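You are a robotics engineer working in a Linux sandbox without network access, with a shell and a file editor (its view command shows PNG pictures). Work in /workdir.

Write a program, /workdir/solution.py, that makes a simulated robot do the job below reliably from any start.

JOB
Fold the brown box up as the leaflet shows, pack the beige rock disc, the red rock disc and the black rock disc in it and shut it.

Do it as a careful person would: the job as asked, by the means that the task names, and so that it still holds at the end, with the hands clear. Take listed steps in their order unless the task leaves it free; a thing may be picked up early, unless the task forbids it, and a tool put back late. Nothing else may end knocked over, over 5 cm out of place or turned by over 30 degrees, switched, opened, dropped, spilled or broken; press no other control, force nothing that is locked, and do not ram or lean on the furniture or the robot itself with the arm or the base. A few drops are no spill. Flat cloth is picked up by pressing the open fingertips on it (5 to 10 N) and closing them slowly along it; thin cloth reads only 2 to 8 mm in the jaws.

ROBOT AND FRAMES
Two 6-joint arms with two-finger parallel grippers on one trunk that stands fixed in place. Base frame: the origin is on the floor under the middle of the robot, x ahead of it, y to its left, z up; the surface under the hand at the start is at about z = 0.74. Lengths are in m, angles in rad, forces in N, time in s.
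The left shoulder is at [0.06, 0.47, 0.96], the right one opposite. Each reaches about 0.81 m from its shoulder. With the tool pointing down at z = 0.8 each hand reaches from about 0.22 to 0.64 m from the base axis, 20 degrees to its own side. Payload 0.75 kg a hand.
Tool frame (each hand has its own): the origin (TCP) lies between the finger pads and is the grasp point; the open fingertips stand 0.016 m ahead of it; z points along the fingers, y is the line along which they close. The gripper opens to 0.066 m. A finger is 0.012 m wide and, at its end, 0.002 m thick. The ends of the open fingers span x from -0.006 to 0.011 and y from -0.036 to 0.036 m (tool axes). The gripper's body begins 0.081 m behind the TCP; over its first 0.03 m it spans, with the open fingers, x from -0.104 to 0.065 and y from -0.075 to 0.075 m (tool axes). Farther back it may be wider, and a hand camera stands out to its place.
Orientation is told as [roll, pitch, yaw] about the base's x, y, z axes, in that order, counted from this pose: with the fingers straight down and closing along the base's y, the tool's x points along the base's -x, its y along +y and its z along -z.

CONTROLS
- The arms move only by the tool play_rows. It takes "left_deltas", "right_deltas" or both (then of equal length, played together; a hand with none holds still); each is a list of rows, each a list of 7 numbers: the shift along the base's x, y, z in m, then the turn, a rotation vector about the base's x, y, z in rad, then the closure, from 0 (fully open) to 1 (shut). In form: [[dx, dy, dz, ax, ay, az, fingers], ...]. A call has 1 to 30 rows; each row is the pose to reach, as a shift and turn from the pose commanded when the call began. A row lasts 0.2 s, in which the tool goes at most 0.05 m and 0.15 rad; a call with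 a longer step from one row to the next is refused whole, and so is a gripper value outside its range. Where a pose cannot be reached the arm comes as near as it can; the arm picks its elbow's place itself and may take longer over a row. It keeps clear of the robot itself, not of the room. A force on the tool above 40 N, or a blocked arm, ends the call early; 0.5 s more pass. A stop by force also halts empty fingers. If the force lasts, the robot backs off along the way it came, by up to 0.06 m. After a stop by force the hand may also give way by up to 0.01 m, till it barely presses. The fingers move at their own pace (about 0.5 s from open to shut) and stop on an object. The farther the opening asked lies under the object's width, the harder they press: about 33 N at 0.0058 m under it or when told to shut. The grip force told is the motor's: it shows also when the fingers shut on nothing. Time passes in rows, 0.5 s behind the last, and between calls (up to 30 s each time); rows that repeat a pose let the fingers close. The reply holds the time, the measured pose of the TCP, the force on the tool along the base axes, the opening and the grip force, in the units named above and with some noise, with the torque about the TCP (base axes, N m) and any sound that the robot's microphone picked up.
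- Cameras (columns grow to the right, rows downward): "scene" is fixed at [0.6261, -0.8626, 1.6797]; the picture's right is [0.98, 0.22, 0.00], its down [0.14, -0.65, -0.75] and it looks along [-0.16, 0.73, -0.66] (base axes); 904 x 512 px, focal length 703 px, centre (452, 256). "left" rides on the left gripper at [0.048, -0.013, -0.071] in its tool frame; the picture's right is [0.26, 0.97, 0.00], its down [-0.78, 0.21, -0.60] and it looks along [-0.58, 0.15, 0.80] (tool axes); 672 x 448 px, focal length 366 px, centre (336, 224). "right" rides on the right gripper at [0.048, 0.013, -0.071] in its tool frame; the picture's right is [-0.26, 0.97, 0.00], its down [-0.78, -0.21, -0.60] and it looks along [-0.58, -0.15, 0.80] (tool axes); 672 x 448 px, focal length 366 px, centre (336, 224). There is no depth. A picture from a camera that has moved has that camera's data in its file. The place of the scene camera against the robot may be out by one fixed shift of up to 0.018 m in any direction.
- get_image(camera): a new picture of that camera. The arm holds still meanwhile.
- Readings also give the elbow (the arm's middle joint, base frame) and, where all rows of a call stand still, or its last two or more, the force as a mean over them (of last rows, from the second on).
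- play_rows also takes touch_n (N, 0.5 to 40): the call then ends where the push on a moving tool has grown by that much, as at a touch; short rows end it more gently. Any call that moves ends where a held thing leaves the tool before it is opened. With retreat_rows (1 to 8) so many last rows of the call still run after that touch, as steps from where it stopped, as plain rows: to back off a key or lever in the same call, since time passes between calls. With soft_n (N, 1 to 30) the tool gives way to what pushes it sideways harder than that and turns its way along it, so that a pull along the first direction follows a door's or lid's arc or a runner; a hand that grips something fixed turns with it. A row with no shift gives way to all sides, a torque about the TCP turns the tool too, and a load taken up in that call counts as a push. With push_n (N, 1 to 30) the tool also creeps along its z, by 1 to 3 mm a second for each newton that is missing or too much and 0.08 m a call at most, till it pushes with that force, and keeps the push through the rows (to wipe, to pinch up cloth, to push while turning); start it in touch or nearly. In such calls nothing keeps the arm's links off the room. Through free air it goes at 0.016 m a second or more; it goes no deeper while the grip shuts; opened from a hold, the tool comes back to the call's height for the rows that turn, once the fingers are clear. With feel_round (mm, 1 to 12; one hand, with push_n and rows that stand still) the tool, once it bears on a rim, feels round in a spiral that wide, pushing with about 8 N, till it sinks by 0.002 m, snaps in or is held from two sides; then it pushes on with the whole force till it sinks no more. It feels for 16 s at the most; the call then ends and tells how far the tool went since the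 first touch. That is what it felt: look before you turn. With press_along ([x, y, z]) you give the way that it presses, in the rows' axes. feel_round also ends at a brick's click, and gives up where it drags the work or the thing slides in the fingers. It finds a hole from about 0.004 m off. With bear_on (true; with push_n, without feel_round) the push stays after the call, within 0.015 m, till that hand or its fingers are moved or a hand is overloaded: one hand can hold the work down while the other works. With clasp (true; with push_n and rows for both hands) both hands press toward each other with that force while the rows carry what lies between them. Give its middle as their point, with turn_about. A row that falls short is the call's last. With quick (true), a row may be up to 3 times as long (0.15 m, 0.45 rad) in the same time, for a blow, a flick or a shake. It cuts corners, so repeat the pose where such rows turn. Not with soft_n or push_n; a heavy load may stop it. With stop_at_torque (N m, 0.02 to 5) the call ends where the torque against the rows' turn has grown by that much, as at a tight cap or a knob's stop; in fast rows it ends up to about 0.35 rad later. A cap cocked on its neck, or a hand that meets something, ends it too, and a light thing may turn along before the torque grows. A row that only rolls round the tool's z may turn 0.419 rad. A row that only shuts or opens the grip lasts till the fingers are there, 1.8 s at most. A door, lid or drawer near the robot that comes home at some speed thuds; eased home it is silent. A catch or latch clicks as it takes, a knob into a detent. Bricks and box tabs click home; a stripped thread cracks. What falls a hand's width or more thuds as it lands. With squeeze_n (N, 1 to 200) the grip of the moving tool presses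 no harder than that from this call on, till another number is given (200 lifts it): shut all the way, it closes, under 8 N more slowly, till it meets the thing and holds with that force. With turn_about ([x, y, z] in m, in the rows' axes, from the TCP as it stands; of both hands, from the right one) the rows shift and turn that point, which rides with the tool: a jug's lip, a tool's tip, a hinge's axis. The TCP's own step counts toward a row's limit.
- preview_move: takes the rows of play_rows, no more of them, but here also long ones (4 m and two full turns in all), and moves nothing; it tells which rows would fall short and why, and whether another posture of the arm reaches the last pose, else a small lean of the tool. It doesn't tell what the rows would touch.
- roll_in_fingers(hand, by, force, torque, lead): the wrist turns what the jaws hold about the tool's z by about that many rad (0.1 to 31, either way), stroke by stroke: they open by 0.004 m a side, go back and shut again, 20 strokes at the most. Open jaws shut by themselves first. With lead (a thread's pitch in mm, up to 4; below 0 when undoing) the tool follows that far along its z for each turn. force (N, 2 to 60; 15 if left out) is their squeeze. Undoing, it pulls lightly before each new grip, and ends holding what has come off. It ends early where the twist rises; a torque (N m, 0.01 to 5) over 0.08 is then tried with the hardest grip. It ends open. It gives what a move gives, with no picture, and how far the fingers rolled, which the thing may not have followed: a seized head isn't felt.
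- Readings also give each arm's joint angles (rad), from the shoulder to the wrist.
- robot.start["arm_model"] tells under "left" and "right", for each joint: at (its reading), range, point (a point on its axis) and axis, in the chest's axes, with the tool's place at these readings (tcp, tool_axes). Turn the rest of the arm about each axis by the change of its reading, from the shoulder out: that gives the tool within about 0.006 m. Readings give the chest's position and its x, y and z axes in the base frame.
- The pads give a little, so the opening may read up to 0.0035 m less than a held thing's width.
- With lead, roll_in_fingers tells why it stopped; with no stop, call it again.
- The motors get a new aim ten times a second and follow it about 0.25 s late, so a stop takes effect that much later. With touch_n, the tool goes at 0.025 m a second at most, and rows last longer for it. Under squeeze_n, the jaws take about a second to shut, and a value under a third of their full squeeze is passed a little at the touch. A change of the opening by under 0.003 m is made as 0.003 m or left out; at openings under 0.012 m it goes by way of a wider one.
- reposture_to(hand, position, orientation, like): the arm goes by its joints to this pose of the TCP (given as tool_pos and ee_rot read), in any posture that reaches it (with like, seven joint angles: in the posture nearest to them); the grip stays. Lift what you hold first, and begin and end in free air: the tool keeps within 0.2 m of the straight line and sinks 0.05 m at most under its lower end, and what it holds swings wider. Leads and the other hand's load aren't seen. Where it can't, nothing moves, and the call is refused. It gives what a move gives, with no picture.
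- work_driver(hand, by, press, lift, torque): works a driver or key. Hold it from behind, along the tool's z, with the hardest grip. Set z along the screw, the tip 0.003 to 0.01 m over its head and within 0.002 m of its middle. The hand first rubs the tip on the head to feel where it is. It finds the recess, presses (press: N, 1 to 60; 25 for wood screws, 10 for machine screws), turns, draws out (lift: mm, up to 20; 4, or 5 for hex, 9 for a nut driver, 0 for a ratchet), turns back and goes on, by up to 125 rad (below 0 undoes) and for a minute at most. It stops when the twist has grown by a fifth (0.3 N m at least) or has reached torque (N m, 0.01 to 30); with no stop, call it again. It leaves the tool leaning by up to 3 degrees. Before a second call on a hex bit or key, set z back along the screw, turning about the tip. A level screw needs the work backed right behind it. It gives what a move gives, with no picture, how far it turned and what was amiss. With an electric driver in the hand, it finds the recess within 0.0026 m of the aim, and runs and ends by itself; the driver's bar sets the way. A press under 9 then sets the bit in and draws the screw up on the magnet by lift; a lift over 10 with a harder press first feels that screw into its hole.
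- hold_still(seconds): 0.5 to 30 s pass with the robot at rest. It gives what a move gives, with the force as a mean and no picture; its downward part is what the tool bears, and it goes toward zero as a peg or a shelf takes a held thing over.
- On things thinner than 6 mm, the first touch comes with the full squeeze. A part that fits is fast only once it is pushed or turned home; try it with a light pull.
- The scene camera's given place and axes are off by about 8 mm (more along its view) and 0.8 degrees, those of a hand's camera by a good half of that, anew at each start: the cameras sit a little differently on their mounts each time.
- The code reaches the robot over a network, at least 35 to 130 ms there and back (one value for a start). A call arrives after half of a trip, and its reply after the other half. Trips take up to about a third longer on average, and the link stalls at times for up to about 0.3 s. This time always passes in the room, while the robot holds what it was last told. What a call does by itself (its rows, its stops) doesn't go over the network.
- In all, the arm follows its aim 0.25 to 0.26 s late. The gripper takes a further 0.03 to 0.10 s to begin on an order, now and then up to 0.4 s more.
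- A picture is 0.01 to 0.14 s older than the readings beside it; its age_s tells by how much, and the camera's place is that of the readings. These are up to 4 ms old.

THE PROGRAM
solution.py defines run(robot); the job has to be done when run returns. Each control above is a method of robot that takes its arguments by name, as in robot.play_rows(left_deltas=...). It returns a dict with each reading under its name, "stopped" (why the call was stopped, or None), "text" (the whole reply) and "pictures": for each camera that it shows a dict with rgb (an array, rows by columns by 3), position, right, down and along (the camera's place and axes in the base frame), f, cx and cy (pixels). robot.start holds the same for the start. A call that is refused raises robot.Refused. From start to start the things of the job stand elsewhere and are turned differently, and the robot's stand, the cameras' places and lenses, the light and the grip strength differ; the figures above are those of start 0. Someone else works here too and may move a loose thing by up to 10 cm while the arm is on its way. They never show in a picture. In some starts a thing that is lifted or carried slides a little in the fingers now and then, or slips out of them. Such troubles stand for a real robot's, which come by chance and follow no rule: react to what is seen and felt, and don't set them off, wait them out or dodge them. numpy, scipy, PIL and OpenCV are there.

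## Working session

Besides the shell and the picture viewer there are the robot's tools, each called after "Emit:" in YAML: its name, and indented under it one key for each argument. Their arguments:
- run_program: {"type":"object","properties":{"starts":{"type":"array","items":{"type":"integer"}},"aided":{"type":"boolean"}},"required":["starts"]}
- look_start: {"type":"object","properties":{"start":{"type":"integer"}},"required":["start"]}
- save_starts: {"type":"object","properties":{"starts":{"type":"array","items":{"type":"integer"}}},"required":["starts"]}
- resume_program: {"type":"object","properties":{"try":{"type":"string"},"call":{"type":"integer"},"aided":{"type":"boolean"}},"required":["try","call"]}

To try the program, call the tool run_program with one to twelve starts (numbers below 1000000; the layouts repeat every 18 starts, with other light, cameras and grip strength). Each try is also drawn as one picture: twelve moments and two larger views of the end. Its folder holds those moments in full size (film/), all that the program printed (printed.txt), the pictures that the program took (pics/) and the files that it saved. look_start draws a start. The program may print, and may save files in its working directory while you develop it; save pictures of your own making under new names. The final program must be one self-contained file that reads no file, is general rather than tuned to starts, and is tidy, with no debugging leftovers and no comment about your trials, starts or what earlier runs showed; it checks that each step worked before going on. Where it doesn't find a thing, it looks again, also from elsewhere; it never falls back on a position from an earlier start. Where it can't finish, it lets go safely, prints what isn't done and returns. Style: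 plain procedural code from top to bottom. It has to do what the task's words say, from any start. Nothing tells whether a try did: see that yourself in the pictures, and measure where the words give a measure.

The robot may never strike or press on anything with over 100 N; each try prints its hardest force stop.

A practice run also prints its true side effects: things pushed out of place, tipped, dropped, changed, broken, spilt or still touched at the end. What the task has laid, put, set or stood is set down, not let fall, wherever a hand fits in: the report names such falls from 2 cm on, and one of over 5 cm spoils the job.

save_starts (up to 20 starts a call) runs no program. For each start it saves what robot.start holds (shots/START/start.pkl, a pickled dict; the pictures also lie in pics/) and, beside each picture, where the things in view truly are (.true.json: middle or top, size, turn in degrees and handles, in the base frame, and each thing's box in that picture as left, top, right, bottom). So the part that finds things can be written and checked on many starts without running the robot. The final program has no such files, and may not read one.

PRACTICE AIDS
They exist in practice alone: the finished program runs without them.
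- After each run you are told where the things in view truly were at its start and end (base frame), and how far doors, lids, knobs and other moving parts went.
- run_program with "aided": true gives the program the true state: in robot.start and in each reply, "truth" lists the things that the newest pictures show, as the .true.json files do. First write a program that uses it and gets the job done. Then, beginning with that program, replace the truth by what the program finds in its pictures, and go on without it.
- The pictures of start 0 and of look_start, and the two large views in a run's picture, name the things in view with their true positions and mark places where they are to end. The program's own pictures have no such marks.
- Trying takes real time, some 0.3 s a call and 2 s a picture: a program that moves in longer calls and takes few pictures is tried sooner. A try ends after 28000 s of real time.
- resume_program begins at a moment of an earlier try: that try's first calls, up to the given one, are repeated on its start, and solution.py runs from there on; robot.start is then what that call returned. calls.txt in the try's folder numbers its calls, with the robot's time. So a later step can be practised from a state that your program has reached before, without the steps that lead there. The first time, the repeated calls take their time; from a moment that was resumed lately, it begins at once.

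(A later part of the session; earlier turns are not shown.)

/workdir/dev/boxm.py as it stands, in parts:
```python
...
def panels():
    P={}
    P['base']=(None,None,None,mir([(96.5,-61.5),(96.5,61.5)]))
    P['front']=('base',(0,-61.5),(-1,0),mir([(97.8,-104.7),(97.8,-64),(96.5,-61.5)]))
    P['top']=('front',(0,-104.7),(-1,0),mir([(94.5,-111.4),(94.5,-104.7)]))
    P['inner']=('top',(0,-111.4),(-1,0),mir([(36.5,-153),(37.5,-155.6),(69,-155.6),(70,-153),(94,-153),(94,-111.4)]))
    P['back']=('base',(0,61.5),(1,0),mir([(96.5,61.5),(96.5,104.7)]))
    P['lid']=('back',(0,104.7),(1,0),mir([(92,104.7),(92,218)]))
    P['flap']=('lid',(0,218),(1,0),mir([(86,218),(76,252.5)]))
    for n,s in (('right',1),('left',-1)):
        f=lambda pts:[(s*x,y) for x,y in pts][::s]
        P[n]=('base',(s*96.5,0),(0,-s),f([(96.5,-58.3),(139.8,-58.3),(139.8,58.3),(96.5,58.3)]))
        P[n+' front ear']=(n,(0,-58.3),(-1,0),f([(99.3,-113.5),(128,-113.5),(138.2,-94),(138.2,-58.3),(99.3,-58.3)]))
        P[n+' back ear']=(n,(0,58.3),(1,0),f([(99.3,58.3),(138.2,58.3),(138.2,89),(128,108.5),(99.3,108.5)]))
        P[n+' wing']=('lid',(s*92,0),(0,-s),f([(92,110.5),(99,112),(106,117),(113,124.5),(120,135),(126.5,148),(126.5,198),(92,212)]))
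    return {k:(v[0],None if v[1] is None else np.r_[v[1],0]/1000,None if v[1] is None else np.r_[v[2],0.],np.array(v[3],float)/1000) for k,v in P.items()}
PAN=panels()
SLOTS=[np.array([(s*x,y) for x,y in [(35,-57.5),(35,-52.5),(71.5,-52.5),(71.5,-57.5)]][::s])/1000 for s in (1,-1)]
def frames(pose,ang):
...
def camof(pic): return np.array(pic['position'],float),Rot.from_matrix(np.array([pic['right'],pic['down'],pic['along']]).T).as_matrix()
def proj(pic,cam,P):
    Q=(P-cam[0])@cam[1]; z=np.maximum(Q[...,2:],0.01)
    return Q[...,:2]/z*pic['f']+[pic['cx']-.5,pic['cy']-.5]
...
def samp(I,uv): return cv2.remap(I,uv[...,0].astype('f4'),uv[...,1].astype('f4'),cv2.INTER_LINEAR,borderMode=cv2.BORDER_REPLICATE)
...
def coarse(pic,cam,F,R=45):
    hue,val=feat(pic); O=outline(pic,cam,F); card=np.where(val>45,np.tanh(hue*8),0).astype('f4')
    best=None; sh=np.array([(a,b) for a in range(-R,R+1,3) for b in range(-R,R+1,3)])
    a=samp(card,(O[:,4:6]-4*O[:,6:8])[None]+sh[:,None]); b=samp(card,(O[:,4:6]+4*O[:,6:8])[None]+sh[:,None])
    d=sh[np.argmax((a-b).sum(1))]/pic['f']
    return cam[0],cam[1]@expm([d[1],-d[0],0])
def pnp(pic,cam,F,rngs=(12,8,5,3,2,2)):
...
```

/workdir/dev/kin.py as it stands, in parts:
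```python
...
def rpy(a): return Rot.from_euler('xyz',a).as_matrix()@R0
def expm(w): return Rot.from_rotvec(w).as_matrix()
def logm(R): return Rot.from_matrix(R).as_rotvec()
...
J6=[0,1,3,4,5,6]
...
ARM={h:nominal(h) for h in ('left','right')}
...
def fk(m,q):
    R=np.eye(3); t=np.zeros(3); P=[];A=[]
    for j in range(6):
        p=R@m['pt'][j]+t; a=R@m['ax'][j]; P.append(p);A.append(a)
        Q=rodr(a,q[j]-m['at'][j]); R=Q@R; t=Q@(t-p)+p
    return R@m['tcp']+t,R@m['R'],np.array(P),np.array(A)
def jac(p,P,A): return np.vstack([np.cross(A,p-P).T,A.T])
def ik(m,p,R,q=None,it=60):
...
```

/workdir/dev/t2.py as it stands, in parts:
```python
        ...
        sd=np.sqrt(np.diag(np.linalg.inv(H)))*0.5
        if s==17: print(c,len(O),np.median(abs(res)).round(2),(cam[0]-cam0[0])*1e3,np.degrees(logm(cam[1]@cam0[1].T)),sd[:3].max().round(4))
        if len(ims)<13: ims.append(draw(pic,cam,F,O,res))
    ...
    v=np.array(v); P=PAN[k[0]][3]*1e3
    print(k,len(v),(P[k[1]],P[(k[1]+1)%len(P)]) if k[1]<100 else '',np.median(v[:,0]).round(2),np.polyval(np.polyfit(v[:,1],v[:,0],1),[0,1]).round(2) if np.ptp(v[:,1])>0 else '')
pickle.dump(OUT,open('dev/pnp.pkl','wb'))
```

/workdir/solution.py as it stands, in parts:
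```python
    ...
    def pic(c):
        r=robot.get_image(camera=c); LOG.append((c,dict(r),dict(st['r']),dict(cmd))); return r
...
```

View /workdir/v/a.png

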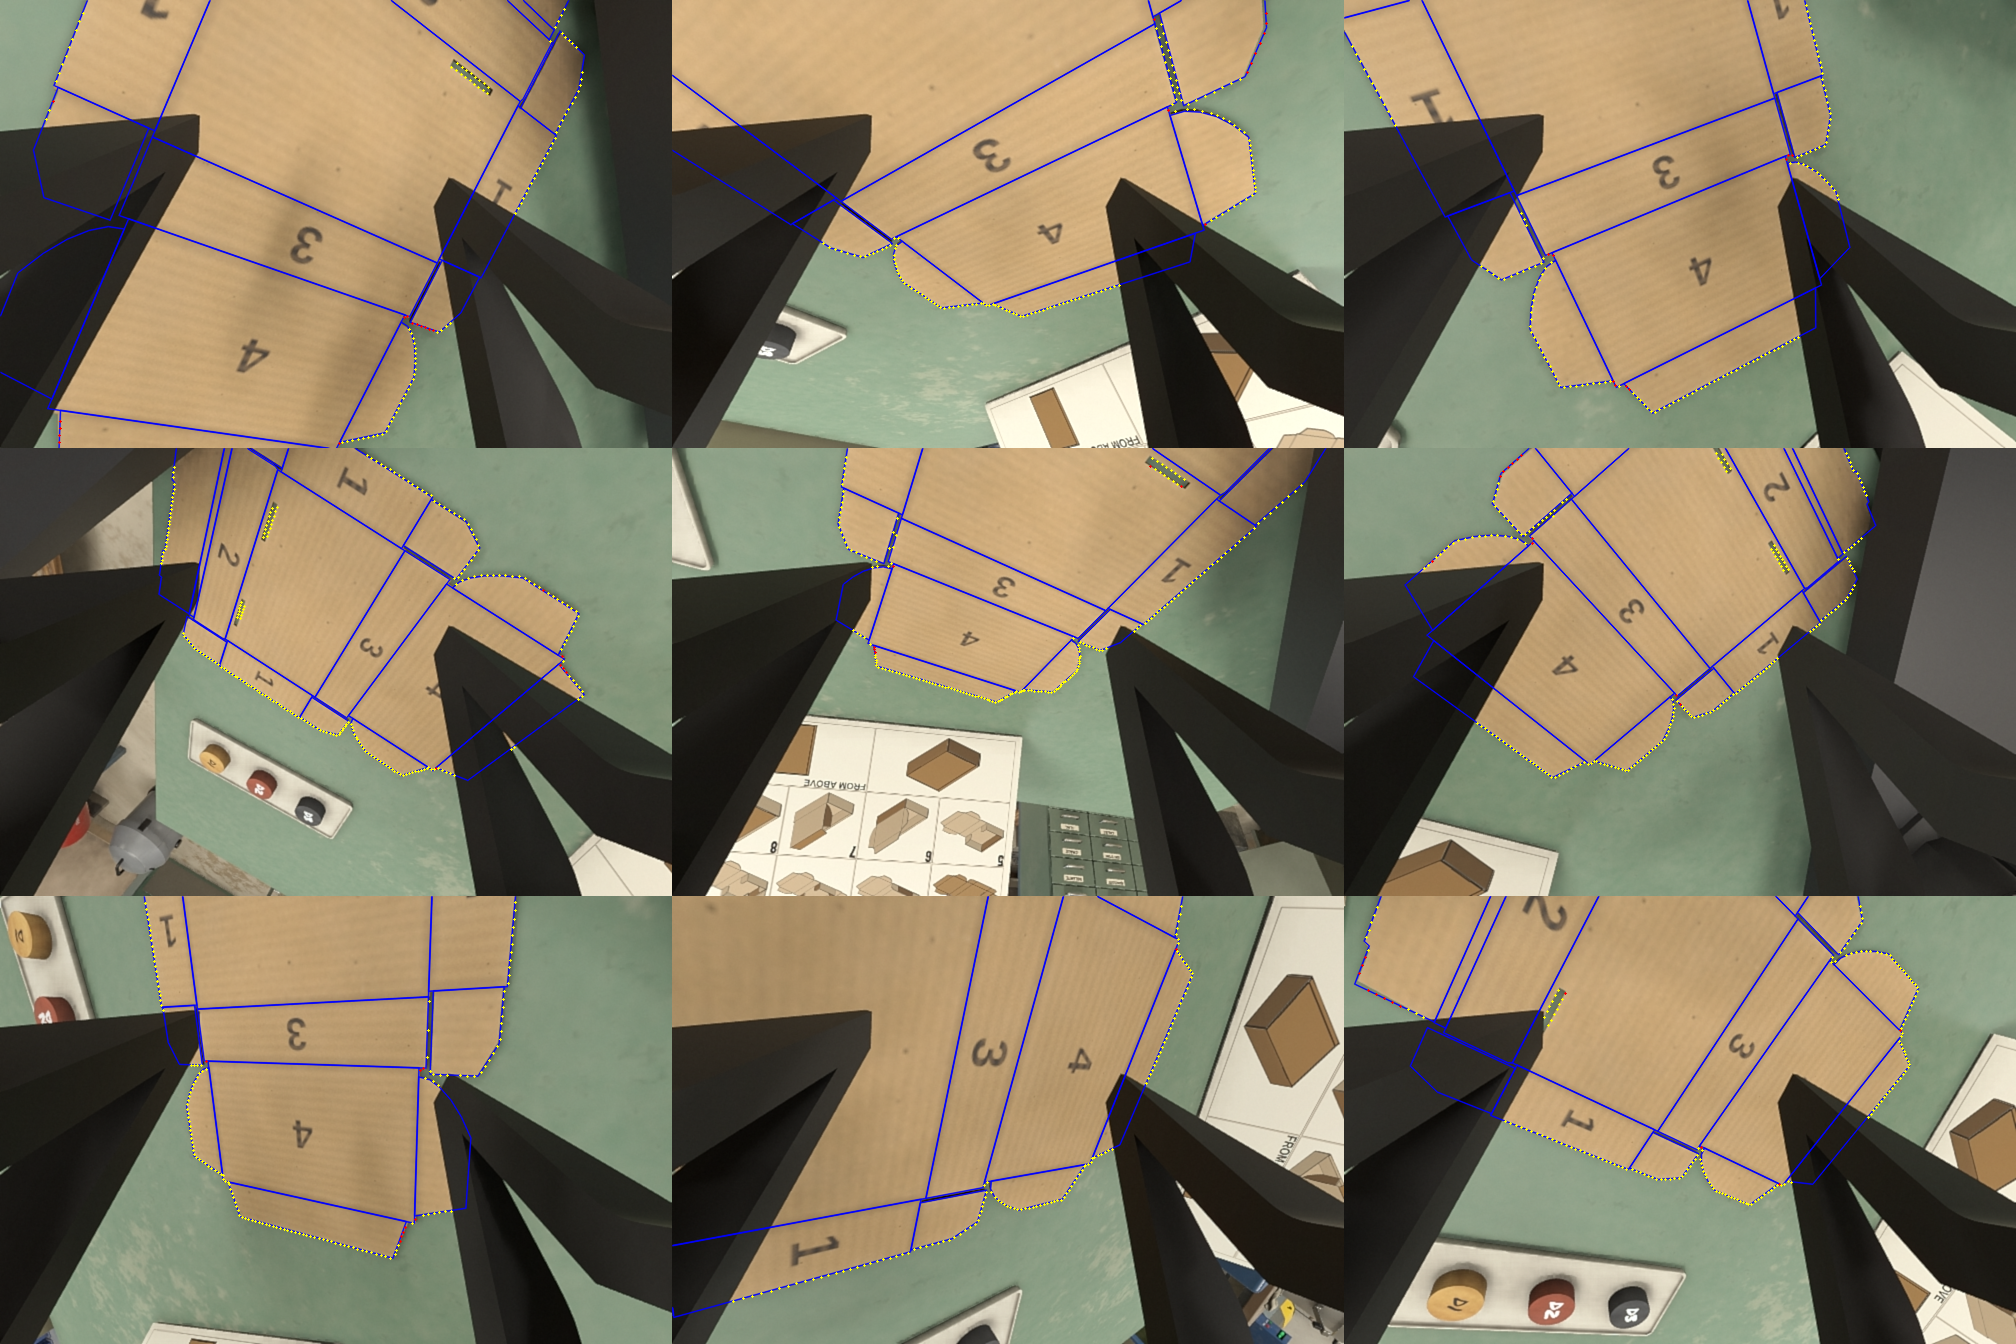

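```bash
cd /workdir; python3 - <<'EOF'
import re
s=open('dev/boxm.py').read()
s=s.replace("(70,-153),(94,-153),(94,-111.4)","(70,-152.9),(92.3,-152.9),(94.5,-111.4)").replace("(92,104.7),(92,218)","(92.6,104.7),(92.6,218.1)").replace("(86,218),(76,252.5)","(86.8,218.1),(75.6,252.5)")
s=s.replace("(99.3,-113.5),(128,-113.5),(138.2,-94),(138.2,-58.3),(99.3,-58.3)","(99.6,-114),(128,-114),(138,-94.5),(138,-58.3),(99.6,-58.3)").replace("(99.3,58.3),(138.2,58.3),(138.2,89),(128,108.5),(99.3,108.5)","(99.4,58.3),(138,58.3),(138,89),(127.7,108.7),(99.4,108.7)")
s=s.replace("(92,110.5),(99,112)","(92.6,110.9),(99,112.2)").replace("(126.5,148),(126.5,198),(92,212)","(126.9,148.8),(126.9,197.7),(92.6,211.4)").replace("(35,-57.5),(35,-52.5),(71.5,-52.5),(71.5,-57.5)","(35,-57.2),(35,-52.8),(71.5,-52.8),(71.5,-57.2)")
s=s.replace('''    best=None; sh=np.array([(a,b) for a in range(-R,R+1,3) for b in range(-R,R+1,3)])
    a=samp(card,(O[:,4:6]-4*O[:,6:8])[None]+sh[:,None]); b=samp(card,(O[:,4:6]+4*O[:,6:8])[None]+sh[:,None])
    d=sh[np.argmax((a-b).sum(1))]/pic['f']
    return cam[0],cam[1]@expm([d[1],-d[0],0])''','''    g=np.radians(np.arange(-9,9.1,0.75)); W=np.array([(a,b,c) for a in g for b in g for c in np.radians(np.arange(-9,9.1,3))])
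    Rs=Rot.from_rotvec(W).as_matrix(); O=O[::2]; c0=[pic['cx']-.5,pic['cy']-.5]; sc=0
    for s in (-1,1):
        ray=np.c_[(O[:,4:6]+6*s*O[:,6:8]-c0)/pic['f'],np.ones(len(O))]; Q=ray@Rs
        uv=Q[...,:2]/Q[...,2:]*pic['f']+c0
        sc=sc-s*cv2.remap(card,uv[...,0].astype('f4'),uv[...,1].astype('f4'),cv2.INTER_NEAREST).sum(1)
    return cam[0],cam[1]@Rs[np.argmax(sc)]''')
open('dev/boxm.py','w').write(s)
s=open('dev/t2.py').read().replace("if s==17: print","if 0: print").replace("    print(k,len(v)","    if abs(np.median(v[:,0]))>0.25 and len(v)>50: print(k,len(v)")
open('dev/t2.py','w').write(s)
EOF
python3 dev/t2.py
cat > dev/t3.py <<'EOF'
import pickle,sys; sys.path.insert(0,'dev')
from kin import *
from scipy.optimize import least_squares
np.set_printoptions(precision=2,suppress=True,linewidth=200)
OUT=pickle.load(open('dev/pnp.pkl','rb'))
def grav(p,R,P,A):
    # link masses at rough places
    pts=[(1,0.79,P[1]*0.3+P[2]*0.7),(2,0.32,P[2]*.45+P[3]*.55),(3,0.41,P[3]*.5+P[4]*.5),(4,0.115,P[4]+R[:,2]*0.047),(5,0.6,P[4]+R[:,2]*0.11-R[:,0]*0.01)]
    t=np.zeros(6)
    for j0,m,c in pts:
        for j in range(j0+1): t[j]+=np.cross(c-P[j],[0,0,-9.81*m])@A[j]
    return t
for s in OUT:
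  for h in ('left','right'):
    D=[d for d in OUT[s] if d[0]==h and np.sqrt(np.diag(np.linalg.inv(d[2])))[:3].max()<0.003]
    m=ARM[h]; dat=[]; qp=None
    for c,cam,H,rd,cmd,cam0 in D:
        q=np.array(rd[h+'_joint angles'])[J6]; p,R,P,A=fk(m,q); qc,_=ik(m,*cmd[h],q)
        dat.append((q,grav(p,R,P,A),R.T@(cam0[0]-p),R.T@cam0[1],cam,H,qc-q,np.sign(q-qp) if qp is not None else q*0)); qp=q
    def res(x,mode):
        out=[]
        for q,g,cp,cR,cam,H,dq,sg in dat:
            qq=q+x[:6]
            if mode>=1: qq=qq+x[12:18]*g
            if mode==2: qq=qq+x[18:24]*sg
            if mode==3: qq=qq+x[18:24]*np.tanh(g/0.05)
            if mode==4: qq=qq+x[18:24]*(q-m['at'])
            p,R,_,_=fk(m,qq); c=p+R@(cp+x[6:9]); Rc=R@expm(x[9:12])@cR
            out.append(np.r_[c-cam[0],logm(Rc@cam[1].T)])
        return np.array(out)
    for mode in (0,1,2,3,4):
        f=lambda x:np.r_[(res(x,mode)/([0.0007]*3+[0.003]*3)).ravel(),x[:6]/0.05,x[6:9]/0.004,x[9:12]/0.008,x[12:]/0.03]
        x=least_squares(f,np.zeros(24),loss='soft_l1').x; r=res(x,mode)
        print(s,h,len(D),mode,'rms',np.median(abs(r),0)*1.48e3,'dq',np.degrees(x[:6]),'mnt',x[6:9]*1e3,np.degrees(x[9:12]),'g',np.degrees(x[13:18]),np.degrees(x[18:]))
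EOF
python3 dev/t3.py
```

```text
('back', 1) 220 (array([ 96.5, 104.7]), array([-96.5, 104.7])) 0.67 [0.72 0.72]
('left front ear', 3) 81 (array([-128., -114.]), array([ -99.6, -114. ])) 0.31 [0.29 0.39]
('right front ear', 4) 75 (array([ 99.6, -58.3]), array([  99.6, -114. ])) -0.42 [-0.21 -0.48]
17 left 34 0 rms [0.63 0.9  0.73 2.31 2.79 1.18] dq [ 0.1   0.66 -1.17 -0.63  1.55  1.52] mnt [-0.06  4.38  1.05] [-0.21 -0.53 -0.05] g [0. 0. 0. 0. 0.] [0. 0. 0. 0. 0. 0.]
17 left 34 1 rms [0.69 0.92 0.49 2.79 2.38 1.37] dq [ 0.1   1.06 -1.97 -0.63  1.5   1.5 ] mnt [0.02 4.32 0.74] [-0.2  -0.54 -0.05] g [-0.05  0.27  0.16  0.14  1.47] [0. 0. 0. 0. 0. 0.]
17 left 34 2 rms [0.6  0.85 0.54 2.49 2.72 1.23] dq [ 0.09  1.09 -2.11 -0.61  1.44  1.48] mnt [0.16 4.34 0.34] [-0.21 -0.56 -0.05] g [-0.05  0.32  0.13  0.04  1.84] [-0.05 -0.02  0.   -0.01 -0.03  0.02]
17 left 34 3 rms [0.7  0.82 0.47 2.89 2.84 1.25] dq [ 0.1   0.78 -1.42 -0.65  1.5   1.49] mnt [0.05 4.28 0.73] [-0.19 -0.52 -0.05] g [-0.05  0.25 -0.43  0.38  0.02] [-0.    0.27 -0.48  0.12 -0.04  0.17]
17 left 34 4 rms [0.76 0.71 0.67 2.15 2.68 1.25] dq [ 0.44  1.96 -2.44 -0.58  1.65  1.42] mnt [ 0.23  4.34 -0.54] [-0.2  -0.58 -0.05] g [-0.21  0.46  0.25 -0.52  2.49] [-0.42  0.4  -0.2   0.05 -0.29  0.03]
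17 right 33 0 rms [0.71 0.7  0.53 1.78 0.97 2.99] dq [-1.86 -0.67  0.81  5.21 -0.07  2.68] mnt [ 4.64 -0.02 -3.74] [-0.08  0.53  0.07] g [0. 0. 0. 0. 0.] [0. 0. 0. 0. 0. 0.]
17 right 33 1 rms [0.59 0.72 0.51 1.41 2.31 2.3 ] dq [-1.86 -0.74  0.37  5.26 -0.03  2.71] mnt [ 4.61 -0.11 -3.95] [-0.04  0.55  0.07] g [ 0.01  0.14  0.04 -0.49 -5.47] [0. 0. 0. 0. 0. 0.]
17 right 33 2 rms [0.6  0.63 0.41 1.57 1.89 1.74] dq [-1.85 -0.67  0.62  5.27 -0.04  2.7 ] mnt [ 4.58 -0.18 -3.94] [-0.02  0.56  0.07] g [-0.    0.08  0.01 -0.55 -2.58] [ 0.   -0.01 -0.04  0.   -0.01 -0.08]
17 right 33 3 rms [0.57 0.73 0.55 1.42 2.12 1.5 ] dq [-1.86 -0.51  0.18  5.26 -0.02  2.73] mnt [ 4.57 -0.09 -4.17] [-0.03  0.54  0.07] g [ 0.01  0.18  0.27 -0.55  0.  ] [-0.   -0.18  0.06 -0.08 -0.03 -0.48]
17 right 33 4 rms [0.49 0.52 0.52 1.01 1.59 1.97] dq [-2.03 -0.28  1.47  5.26  0.5   2.68] mnt [ 4.24 -0.2  -3.73] [-0.02  0.49  0.07] g [-0.04 -0.19  1.39 -1.01 -8.38] [ 0.16 -0.28 -0.56  0.87 -0.43 -0.03]
3 left 34 0 rms [1.09 0.65 1.11 5.94 4.27 2.51] dq [-1.5   0.01 -0.54  2.63  1.75 -1.72] mnt [-2.75  5.31 -0.77] [-0.03  0.13  0.01] g [0. 0. 0. 0. 0.] [0. 0. 0. 0. 0. 0.]
3 left 34 1 rms [0.96 0.64 0.96 6.94 4.11 2.52] dq [-1.53  0.31 -1.94  2.64  1.76 -1.75] mnt [-2.45  5.28 -0.85] [-0.03  0.13  0.02] g [-0.04  0.44  0.1   0.76  0.53] [0. 0. 0. 0. 0. 0.]
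3 left 34 2 rms [1.07 0.69 0.68 6.16 4.39 2.21] dq [-1.55  0.04 -1.67  2.67  1.65 -1.78] mnt [-2.43  5.14 -1.2 ] [-0.05  0.11  0.01] g [-0.    0.38  0.25  0.77  0.43] [-0.04 -0.1  -0.06  0.03 -0.03  0.02]
3 left 34 3 rms [0.96 0.58 0.96 7.25 4.46 2.24] dq [-1.53  0.24 -1.47  2.62  1.77 -1.74] mnt [-2.44  5.27 -0.86] [-0.03  0.14  0.02] g [-0.04  0.44  0.6   0.92  0.01] [ 0.    0.09 -0.49 -0.09 -0.02  0.12]
3 left 34 4 rms [1.04 0.73 0.77 5.77 4.3  2.61] dq [-1.13  1.81 -1.48  2.59  1.18 -1.81] mnt [-2.17  5.12 -2.78] [0.01 0.07 0.01] g [-0.27  0.33  1.93  1.69  0.45] [-0.45  0.5  -0.45  1.09  0.24  0.03]
3 right 34 0 rms [0.41 0.49 0.3  2.22 1.86 1.55] dq [ 0.3   0.12  0.23 -0.83 -0.56 -0.2 ] mnt [ 1.86  0.98 -1.56] [ 0.06 -0.6  -0.  ] g [0. 0. 0. 0. 0.] [0. 0. 0. 0. 0. 0.]
3 right 34 1 rms [0.38 0.5  0.31 1.7  1.67 1.39] dq [ 0.31  0.02 -0.16 -0.86 -0.66 -0.19] mnt [ 1.88  1.01 -1.49] [ 0.03 -0.58 -0.  ] g [ 0.01  0.12 -0.12  0.52  0.34] [0. 0. 0. 0. 0. 0.]
3 right 34 2 rms [0.4  0.52 0.3  1.45 1.55 1.21] dq [ 0.31  0.02 -0.18 -0.87 -0.68 -0.18] mnt [ 1.87  0.98 -1.39] [ 0.02 -0.58 -0.  ] g [ 0.01  0.12 -0.08  0.67 -0.2 ] [0.   0.02 0.02 0.   0.04 0.03]
3 right 34 3 rms [0.4  0.55 0.29 1.57 1.66 1.51] dq [ 0.31 -0.   -0.03 -0.87 -0.68 -0.19] mnt [ 1.88  1.01 -1.45] [ 0.02 -0.59 -0.  ] g [ 0.01  0.08 -0.26  0.39 -0.02] [ 0.   -0.   -0.01  0.03  0.06  0.05]
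3 right 34 4 rms [0.37 0.54 0.34 1.61 1.74 1.45] dq [ 0.2  -0.53  0.2  -0.87 -0.78 -0.19] mnt [ 1.85  0.95 -0.98] [ 0.03 -0.57 -0.  ] g [ 0.09  0.02 -0.53  0.76  0.51] [ 0.11 -0.23  0.05 -0.24  0.11  0.01]
0 left 34 0 rms [0.68 0.65 0.38 4.57 2.43 1.65] dq [ 0.38  0.03 -0.04 -1.07  0.12 -1.15] mnt [ 4.98  4.6  -3.51] [ 0.02 -0.25 -0.01] g [0. 0. 0. 0. 0.] [0. 0. 0. 0. 0. 0.]
0 left 34 1 rms [0.71 0.73 0.52 4.72 2.42 1.48] dq [ 0.36  0.31 -0.13 -1.05  0.11 -1.17] mnt [ 5.04  4.55 -3.55] [ 0.   -0.27 -0.01] g [-0.04  0.03  0.15  0.02  0.37] [0. 0. 0. 0. 0. 0.]
0 left 34 2 rms [0.75 0.73 0.52 4.16 2.1  1.57] dq [ 0.36  0.27 -0.06 -1.05  0.12 -1.17] mnt [ 5.04  4.55 -3.59] [-0.   -0.26 -0.01] g [-0.03  0.01  0.2   0.16  0.29] [ 0.   -0.02 -0.01  0.03  0.03  0.01]
0 left 34 3 rms [0.74 0.76 0.51 4.41 2.14 1.51] dq [ 0.36  0.23  0.   -1.07  0.08 -1.16] mnt [ 5.09  4.53 -3.56] [ 0.01 -0.25 -0.01] g [-0.04 -0.02 -0.03  0.34  0.04] [ 0.    0.08  0.    0.03 -0.12  0.07]
0 left 34 4 rms [0.72 0.71 0.53 4.56 2.54 1.74] dq [ 0.49  0.28  0.17 -1.07  0.01 -1.17] mnt [ 5.13  4.52 -4.11] [ 0.01 -0.28 -0.01] g [-0.02 -0.04  0.49  0.13  0.42] [-0.17 -0.24 -0.13  0.22  0.01 -0.01]
0 right 34 0 rms [0.34 0.37 0.36 1.04 0.48 1.25] dq [-0.82  0.29 -0.19  1.24  1.71  0.99] mnt [-5.36 -0.54  1.5 ] [0.21 0.4  0.02] g [0. 0. 0. 0. 0.] [0. 0. 0. 0. 0. 0.]
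0 right 34 1 rms [0.36 0.36 0.38 0.95 0.58 1.26] dq [-0.81  0.44 -0.44  1.19  1.69  1.  ] mnt [-5.31 -0.52  1.24] [0.21 0.41 0.02] g [-0.01  0.06 -0.24 -0.06 -0.49] [0. 0. 0. 0. 0. 0.]
0 right 34 2 rms [0.37 0.35 0.35 0.91 0.53 1.2 ] dq [-0.81  0.45 -0.53  1.18  1.69  1.  ] mnt [-5.29 -0.51  1.18] [0.21 0.41 0.02] g [-0.01  0.09 -0.28 -0.06 -0.44] [-0.    0.    0.01 -0.01  0.01 -0.  ]
0 right 34 3 rms [0.37 0.35 0.38 1.05 0.51 1.27] dq [-0.81  0.33 -0.37  1.18  1.81  1.02] mnt [-5.31 -0.51  1.19] [0.21 0.41 0.02] g [-0.01  0.08 -0.16 -0.02 -0.01] [-0.    0.12 -0.13 -0.04 -0.14 -0.09]
0 right 34 4 rms [0.34 0.32 0.36 1.11 0.58 0.81] dq [-0.71  0.33 -0.5   1.2   1.53  1.  ] mnt [-5.19 -0.49  0.99] [0.21 0.41 0.02] g [ 0.01  0.08 -0.27  0.1   0.11] [-0.09 -0.    0.08 -0.05  0.11 -0.06]
```

```bash
cd /workdir; cat > dev/t4.py <<'EOF'
import pickle,sys; sys.path.insert(0,'dev')
from boxm import *
np.set_printoptions(precision=4,suppress=True,linewidth=200)
MN={(17,'left'):([-0.06,4.38,1.05],[-0.21,-0.53,-0.05]),(17,'right'):([4.64,-0.02,-3.74],[-0.08,0.53,0.07]),(3,'left'):([-2.75,5.31,-0.77],[-0.03,0.13,0.01]),(3,'right'):([1.86,0.98,-1.56],[0.06,-0.6,0]),(0,'left'):([4.98,4.6,-3.51],[0.02,-0.25,0]),(0,'right'):([-5.36,-0.54,1.5],[0.21,0.4,0.02])}
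rows=[]
for s in (17,3,0):
  L=pickle.load(open(f'runs/004_start{s}/log.pkl','rb'))
  for h in ('left','right'):
    D=[d for d in L if d[0]==h]
    mx=np.max([d[1]['pictures'][h]['rgb'] for d in D[:30]],0)
    row=[]
    for d,img in ((D[29],mx),(D[31],None),(D[33],None)):
        pic=d[1]['pictures'][h]; rd=d[2]; R=rpy(rd[h+'_ee_rot']); c0=camof(pic)
        cam=(R.T@(c0[0]-rd[h+'_tool_pos'])+np.array(MN[s,h][0])/1e3,expm(np.radians(MN[s,h][1]))@R.T@c0[1])
        w=rd[h+'_grip_width']; im=cv2.resize((pic['rgb'] if img is None else img)[80:260,140:540],None,fx=2,fy=2,interpolation=cv2.INTER_CUBIC); im=(255*(im/255.)**0.6).astype('u1')
        if s==17 and h=='left': print(w,[x[2][h+'_grip_width'] for x in D[29:]])
        for sg in (-1,1):
            for x in (-0.005,0,0.005,0.01):
                uv=(proj(pic,cam,np.array([x,sg*w/2,0.016]))+.5-[140,80])*2
                cv2.circle(im,tuple(np.round(uv).astype(int)),2,(255,0,0) if x==0 else (0,0,255),-1)
        row.append(im if img is not None else im[:,150:650])
    rows.append(np.hstack(row))
cv2.imwrite('v/a.png',np.vstack(rows[:4])[...,::-1])
EOF
python3 dev/t4.py
```

```text
0.066 [0.066, 0.05, 0.033, 0.017, 0.0]
0.033 [0.066, 0.05, 0.033, 0.017, 0.0]
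0.0 [0.066, 0.05, 0.033, 0.017, 0.0]
```

View /workdir/v/a.png

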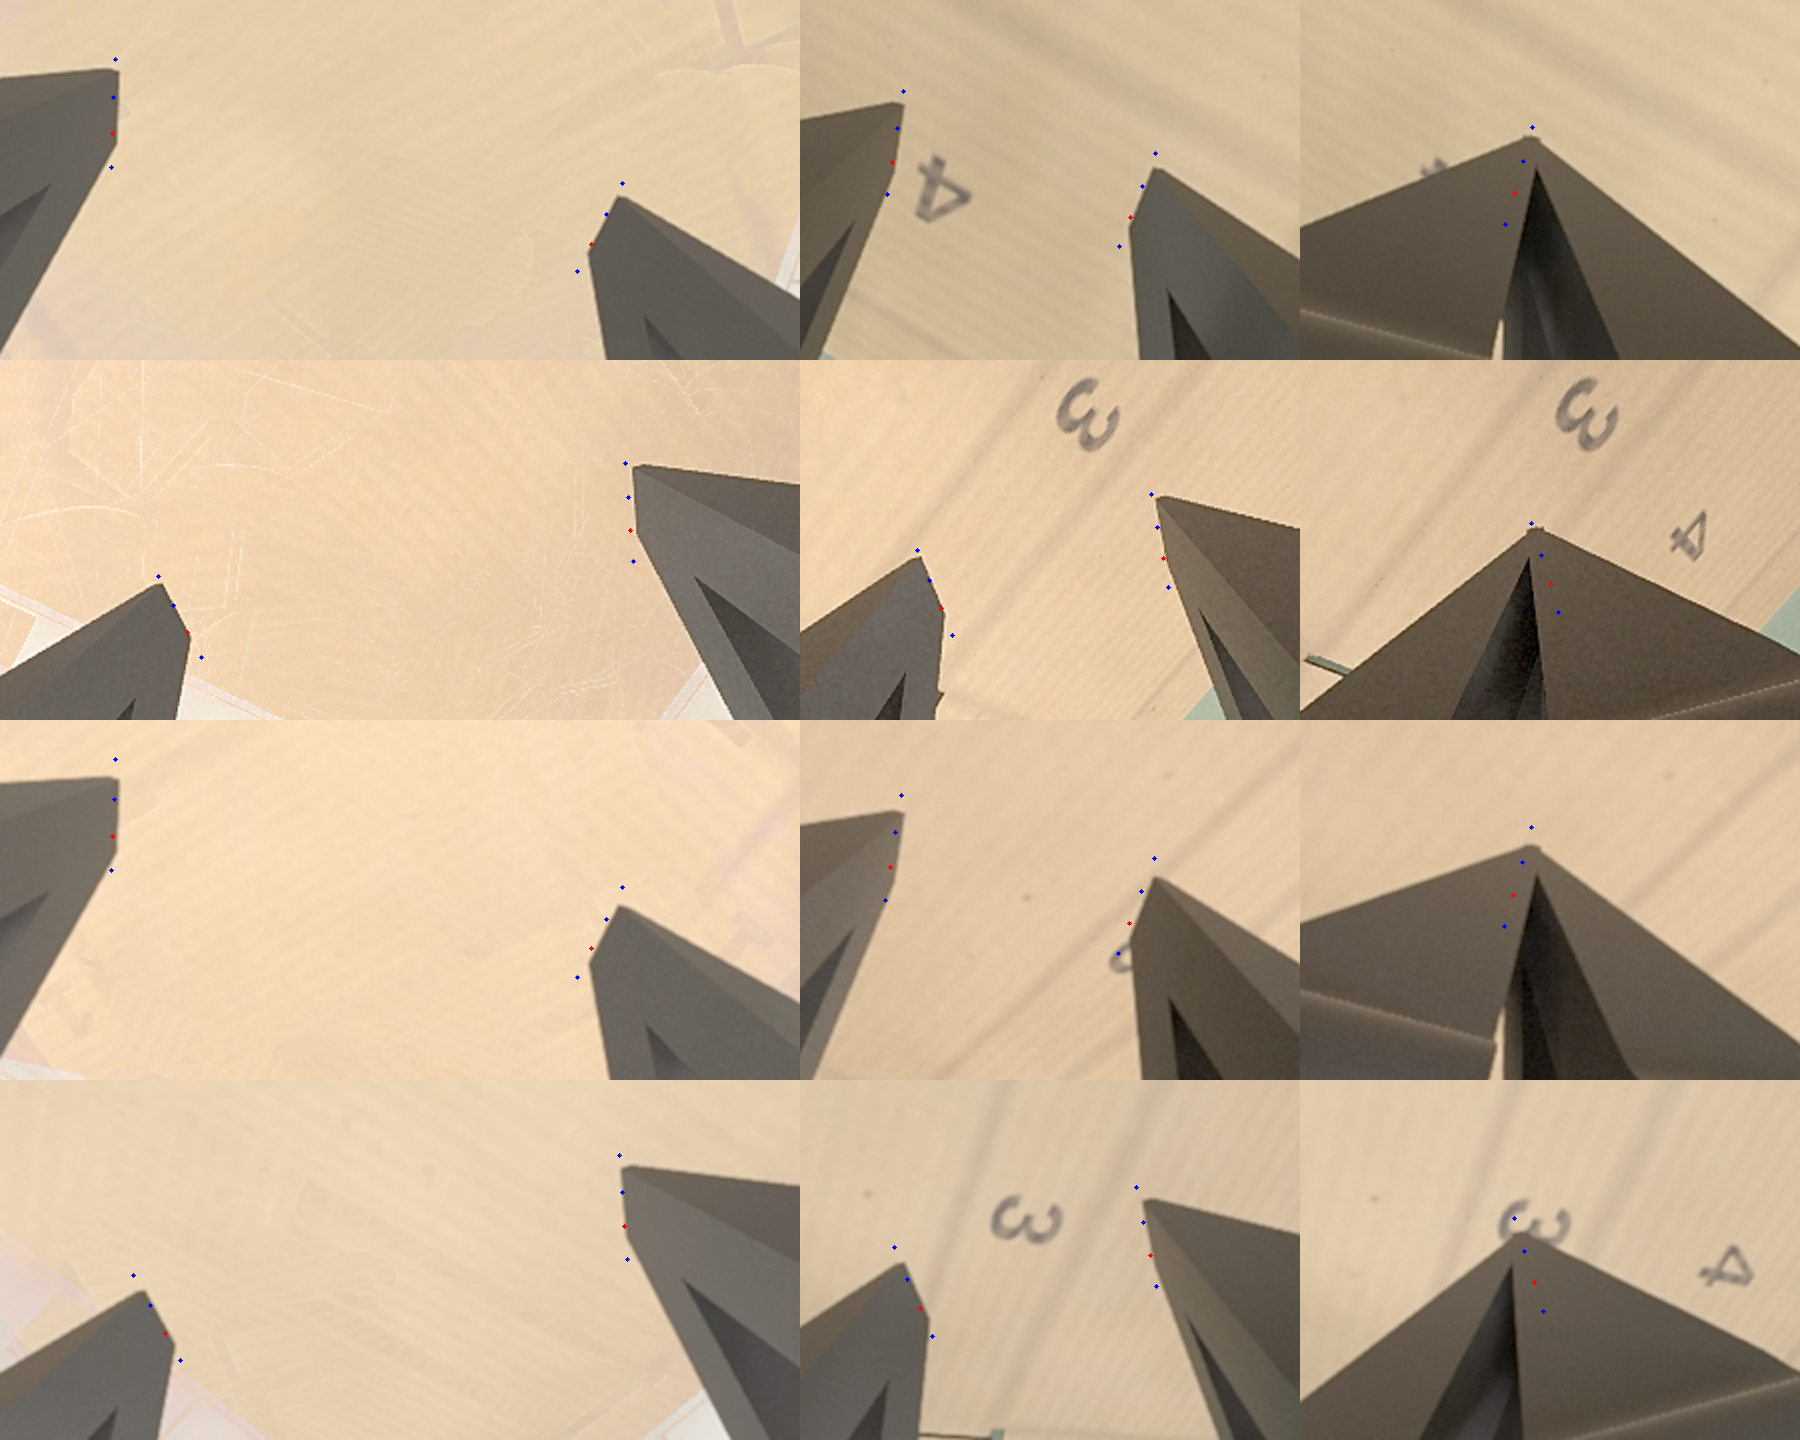

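```bash
cd /workdir; cat > dev/t5.py <<'EOF'
import pickle,sys; sys.path.insert(0,'dev')
from kin import *
np.set_printoptions(precision=1,suppress=True,linewidth=200)
exec(open('dev/t3.py').read().split('for s in OUT')[0].split("'rb'))")[1])
for s in (17,3,0):
  L=pickle.load(open(f'runs/004_start{s}/log.pkl','rb'))
  for h in ('left','right'):
    m=ARM[h]; D=[d for d in L if d[0]==h][:30]; E=[];V=[];G=[];JJ=[]
    for a,b in zip(D,D[1:]):
        q=np.array(b[2][h+'_joint angles'])[J6]; qc,_=ik(m,*b[3][h],q)
        pa,Ra=a[3][h]; pb,Rb=b[3][h]
        qe,_=ik(m,pb+(pa-pb)*0.1,expm(0.1*logm(Ra@Rb.T))@Rb,qc)
        p,R,P,A=fk(m,q); E.append(qc-q); V.append(qc-qe); G.append(grav(p,R,P,A)); JJ.append(np.linalg.inv(jac(p,P,A))[:,:3])
    E,V,G,JJ=map(np.array,(E,V,G,JJ))
    A=np.zeros((len(E),6,15))
    for j in range(6): A[:,j,j]=np.tanh(V[:,j]/0.006); A[:,j,6+j]=G[:,j]
    A[:,:,12:]=JJ; A=A.reshape(-1,15); x=np.linalg.solve(A.T@A+1e-3*np.eye(15),A.T@E.ravel()); r=(E.ravel()-A@x).reshape(-1,6)
    print(s,h,'fric',x[:6]*1e3,'grav',x[6:12]*1e3,'off',x[12:]*1e3,'res',r.std(0)*1e3,'raw',E.std(0)*1e3)
    if s==0 and h=='left': print(np.c_[E*1e3,V*1e3,G*10][:16])
EOF
python3 dev/t5.py
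```

```text
17 left fric [ 2.  13.4  6.4  2.3  4.1 -0.6] grav [   0.    -2.4   -1.7   -9.1  -11.9 -145.6] off [-0.1 -0.9 -8. ] res [2.3 4.2 6.6 4.8 5.  5. ] raw [ 2.9 12.8 11.2  9.8  8.3 11.7]
17 right fric [ 0.3 14.4  5.5  3.8  3.1  5.3] grav [   0.    -2.3   -2.3    0.4  -10.7 -158.9] off [-0.7  0.1 -5.2] res [ 3.6  7.9 11.   6.6  6.9  6.9] raw [ 3.6 15.5 21.7  9.2 12.4 10.3]
3 left fric [ 1.3 15.2  8.   5.5  4.5  1.4] grav [   0.    -3.4   -0.4   -0.5   -1.3 -122.5] off [ 1.1 -2.1 -9.3] res [1.8 5.  5.5 4.6 5.1 4.5] raw [ 2.  13.9 12.7 13.1  9.1 12.9]
3 right fric [ 0.1 15.8  8.5  5.   3.4  4. ] grav [  0.   -2.7  -2.3   3.7  -2.7 -88.4] off [-0.6  0.7 -5.8] res [3.1 6.8 8.6 3.4 5.6 3.1] raw [ 3.1 14.4 12.5  7.9  6.9  7.2]
0 left fric [ 1.5 12.6  5.9  3.7  4.   3.1] grav [   0.    -2.9   -0.4   -7.4   -1.2 -144.4] off [ 0.8 -1.9 -6.6] res [3.  6.8 5.1 3.2 4.7 3.4] raw [ 2.6 11.4 10.6  8.2  8.5  8.6]
[[   3.5   -2.    -3.7   -4.4  -10.9    0.2   32.1   -1.7  -33.3  -47.1   38.7  -76.4    0.    75.7   31.9    0.2   -2.5   -0.2]
 [   3.5   -9.4    5.3  -10.3  -23.5   15.3   -0.1  -23.3   91.8  -47.4 -116.8   41.9    0.    47.3   26.6    1.1    0.8   -0. ]
 [   3.5    5.2  -13.2    4.3    1.1    2.6   14.    72.1 -140.5   11.9  126.1  -17.3    0.    74.9   31.3    0.6   -2.8   -0.2]
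 [   0.8   -3.3    5.1    2.6  -21.    -1.1  -44.3   14.1   -7.3   27.8   -2.6    5.     0.    75.8   30.4   -1.2   -2.9   -0.1]
 [  -4.9  -11.9   18.9    7.8  -23.5   -8.2  -60.3  -77.    60.6   35.8    5.  -149.4    0.    30.4   32.4   -2.5   -0.4    0.2]
 [  -2.6    4.4   -5.5   -0.2  -11.6    3.4   29.2  113.7 -158.6  -15.1  114.   176.9    0.    65.8   32.4    1.9   -1.1   -0. ]
 [  -1.1  -15.3    4.2   10.7  -13.9   -7.9  -53.1    5.9  -12.6   60.5   18.9   -8.8    0.    63.6   33.5   -2.    -0.7   -0.1]
 [  -1.2    6.5   -4.8   -3.5   -7.9    5.    65.    24.1   13.1  -84.   -21.1 -141.8    0.    81.4   29.6    2.    -3.8   -0.3]
 [   1.8   -5.9   -2.     1.9  -18.3    4.8  -26.4   -9.8    2.8   41.   -29.5   82.2    0.    85.8   31.6   -0.5   -2.9   -0.2]
 [   3.1  -20.2   -6.7    1.    -9.1    1.9  -12.9   -6.3   27.4   -2.1   -8.   -19.     0.    80.2   29.3   -0.5   -3.7   -0.2]
 [   2.2  -14.     5.3  -11.3  -20.7   14.3   40.2  -35.2   89.5  -71.   -77.2  -20.3    0.    61.3   24.1    2.5   -2.6   -0.3]
 [   1.3    2.3   -8.4    3.8   -7.5   15.9   -8.1    5.8  -44.7   39.5   33.2   10.7    0.    67.8   31.5    0.9   -1.6   -0.1]
 [   4.1    3.5    3.1   33.1  -31.3  -24.6  -75.4   -3.    73.3  225.   -84.2 -268.5    0.    38.4   24.5   -0.9    1.7    0.1]
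 [   1.6   11.9  -14.1    1.5   -7.3    4.3   -0.6   61.6  -88.2   20.2  103.    54.8    0.    66.9   26.8   -1.7   -2.9    0. ]
 [  -0.1    9.4  -10.3   -3.4  -12.3   16.3   44.7   36.3  -38.2  -90.    44.4  192.5    0.    65.2   28.3    2.3   -1.2    0. ]
 [  -2.8    4.    -0.9   12.9  -12.3   -8.   -27.2   11.7  -50.9   69.9   57.8   -6.4    0.    67.7   33.5   -2.1   -0.9   -0.1]]
0 right fric [-0.3 13.6 -0.   3.7  0.3  2.7] grav [  0.   -4.8   4.6   5.6 -26.6 102.7] off [  1.1   1.4 -10.8] res [ 1.8  8.2 15.9  4.7 10.   6.7] raw [ 1.8 21.2 40.4  8.6 19.7 13.7]
```

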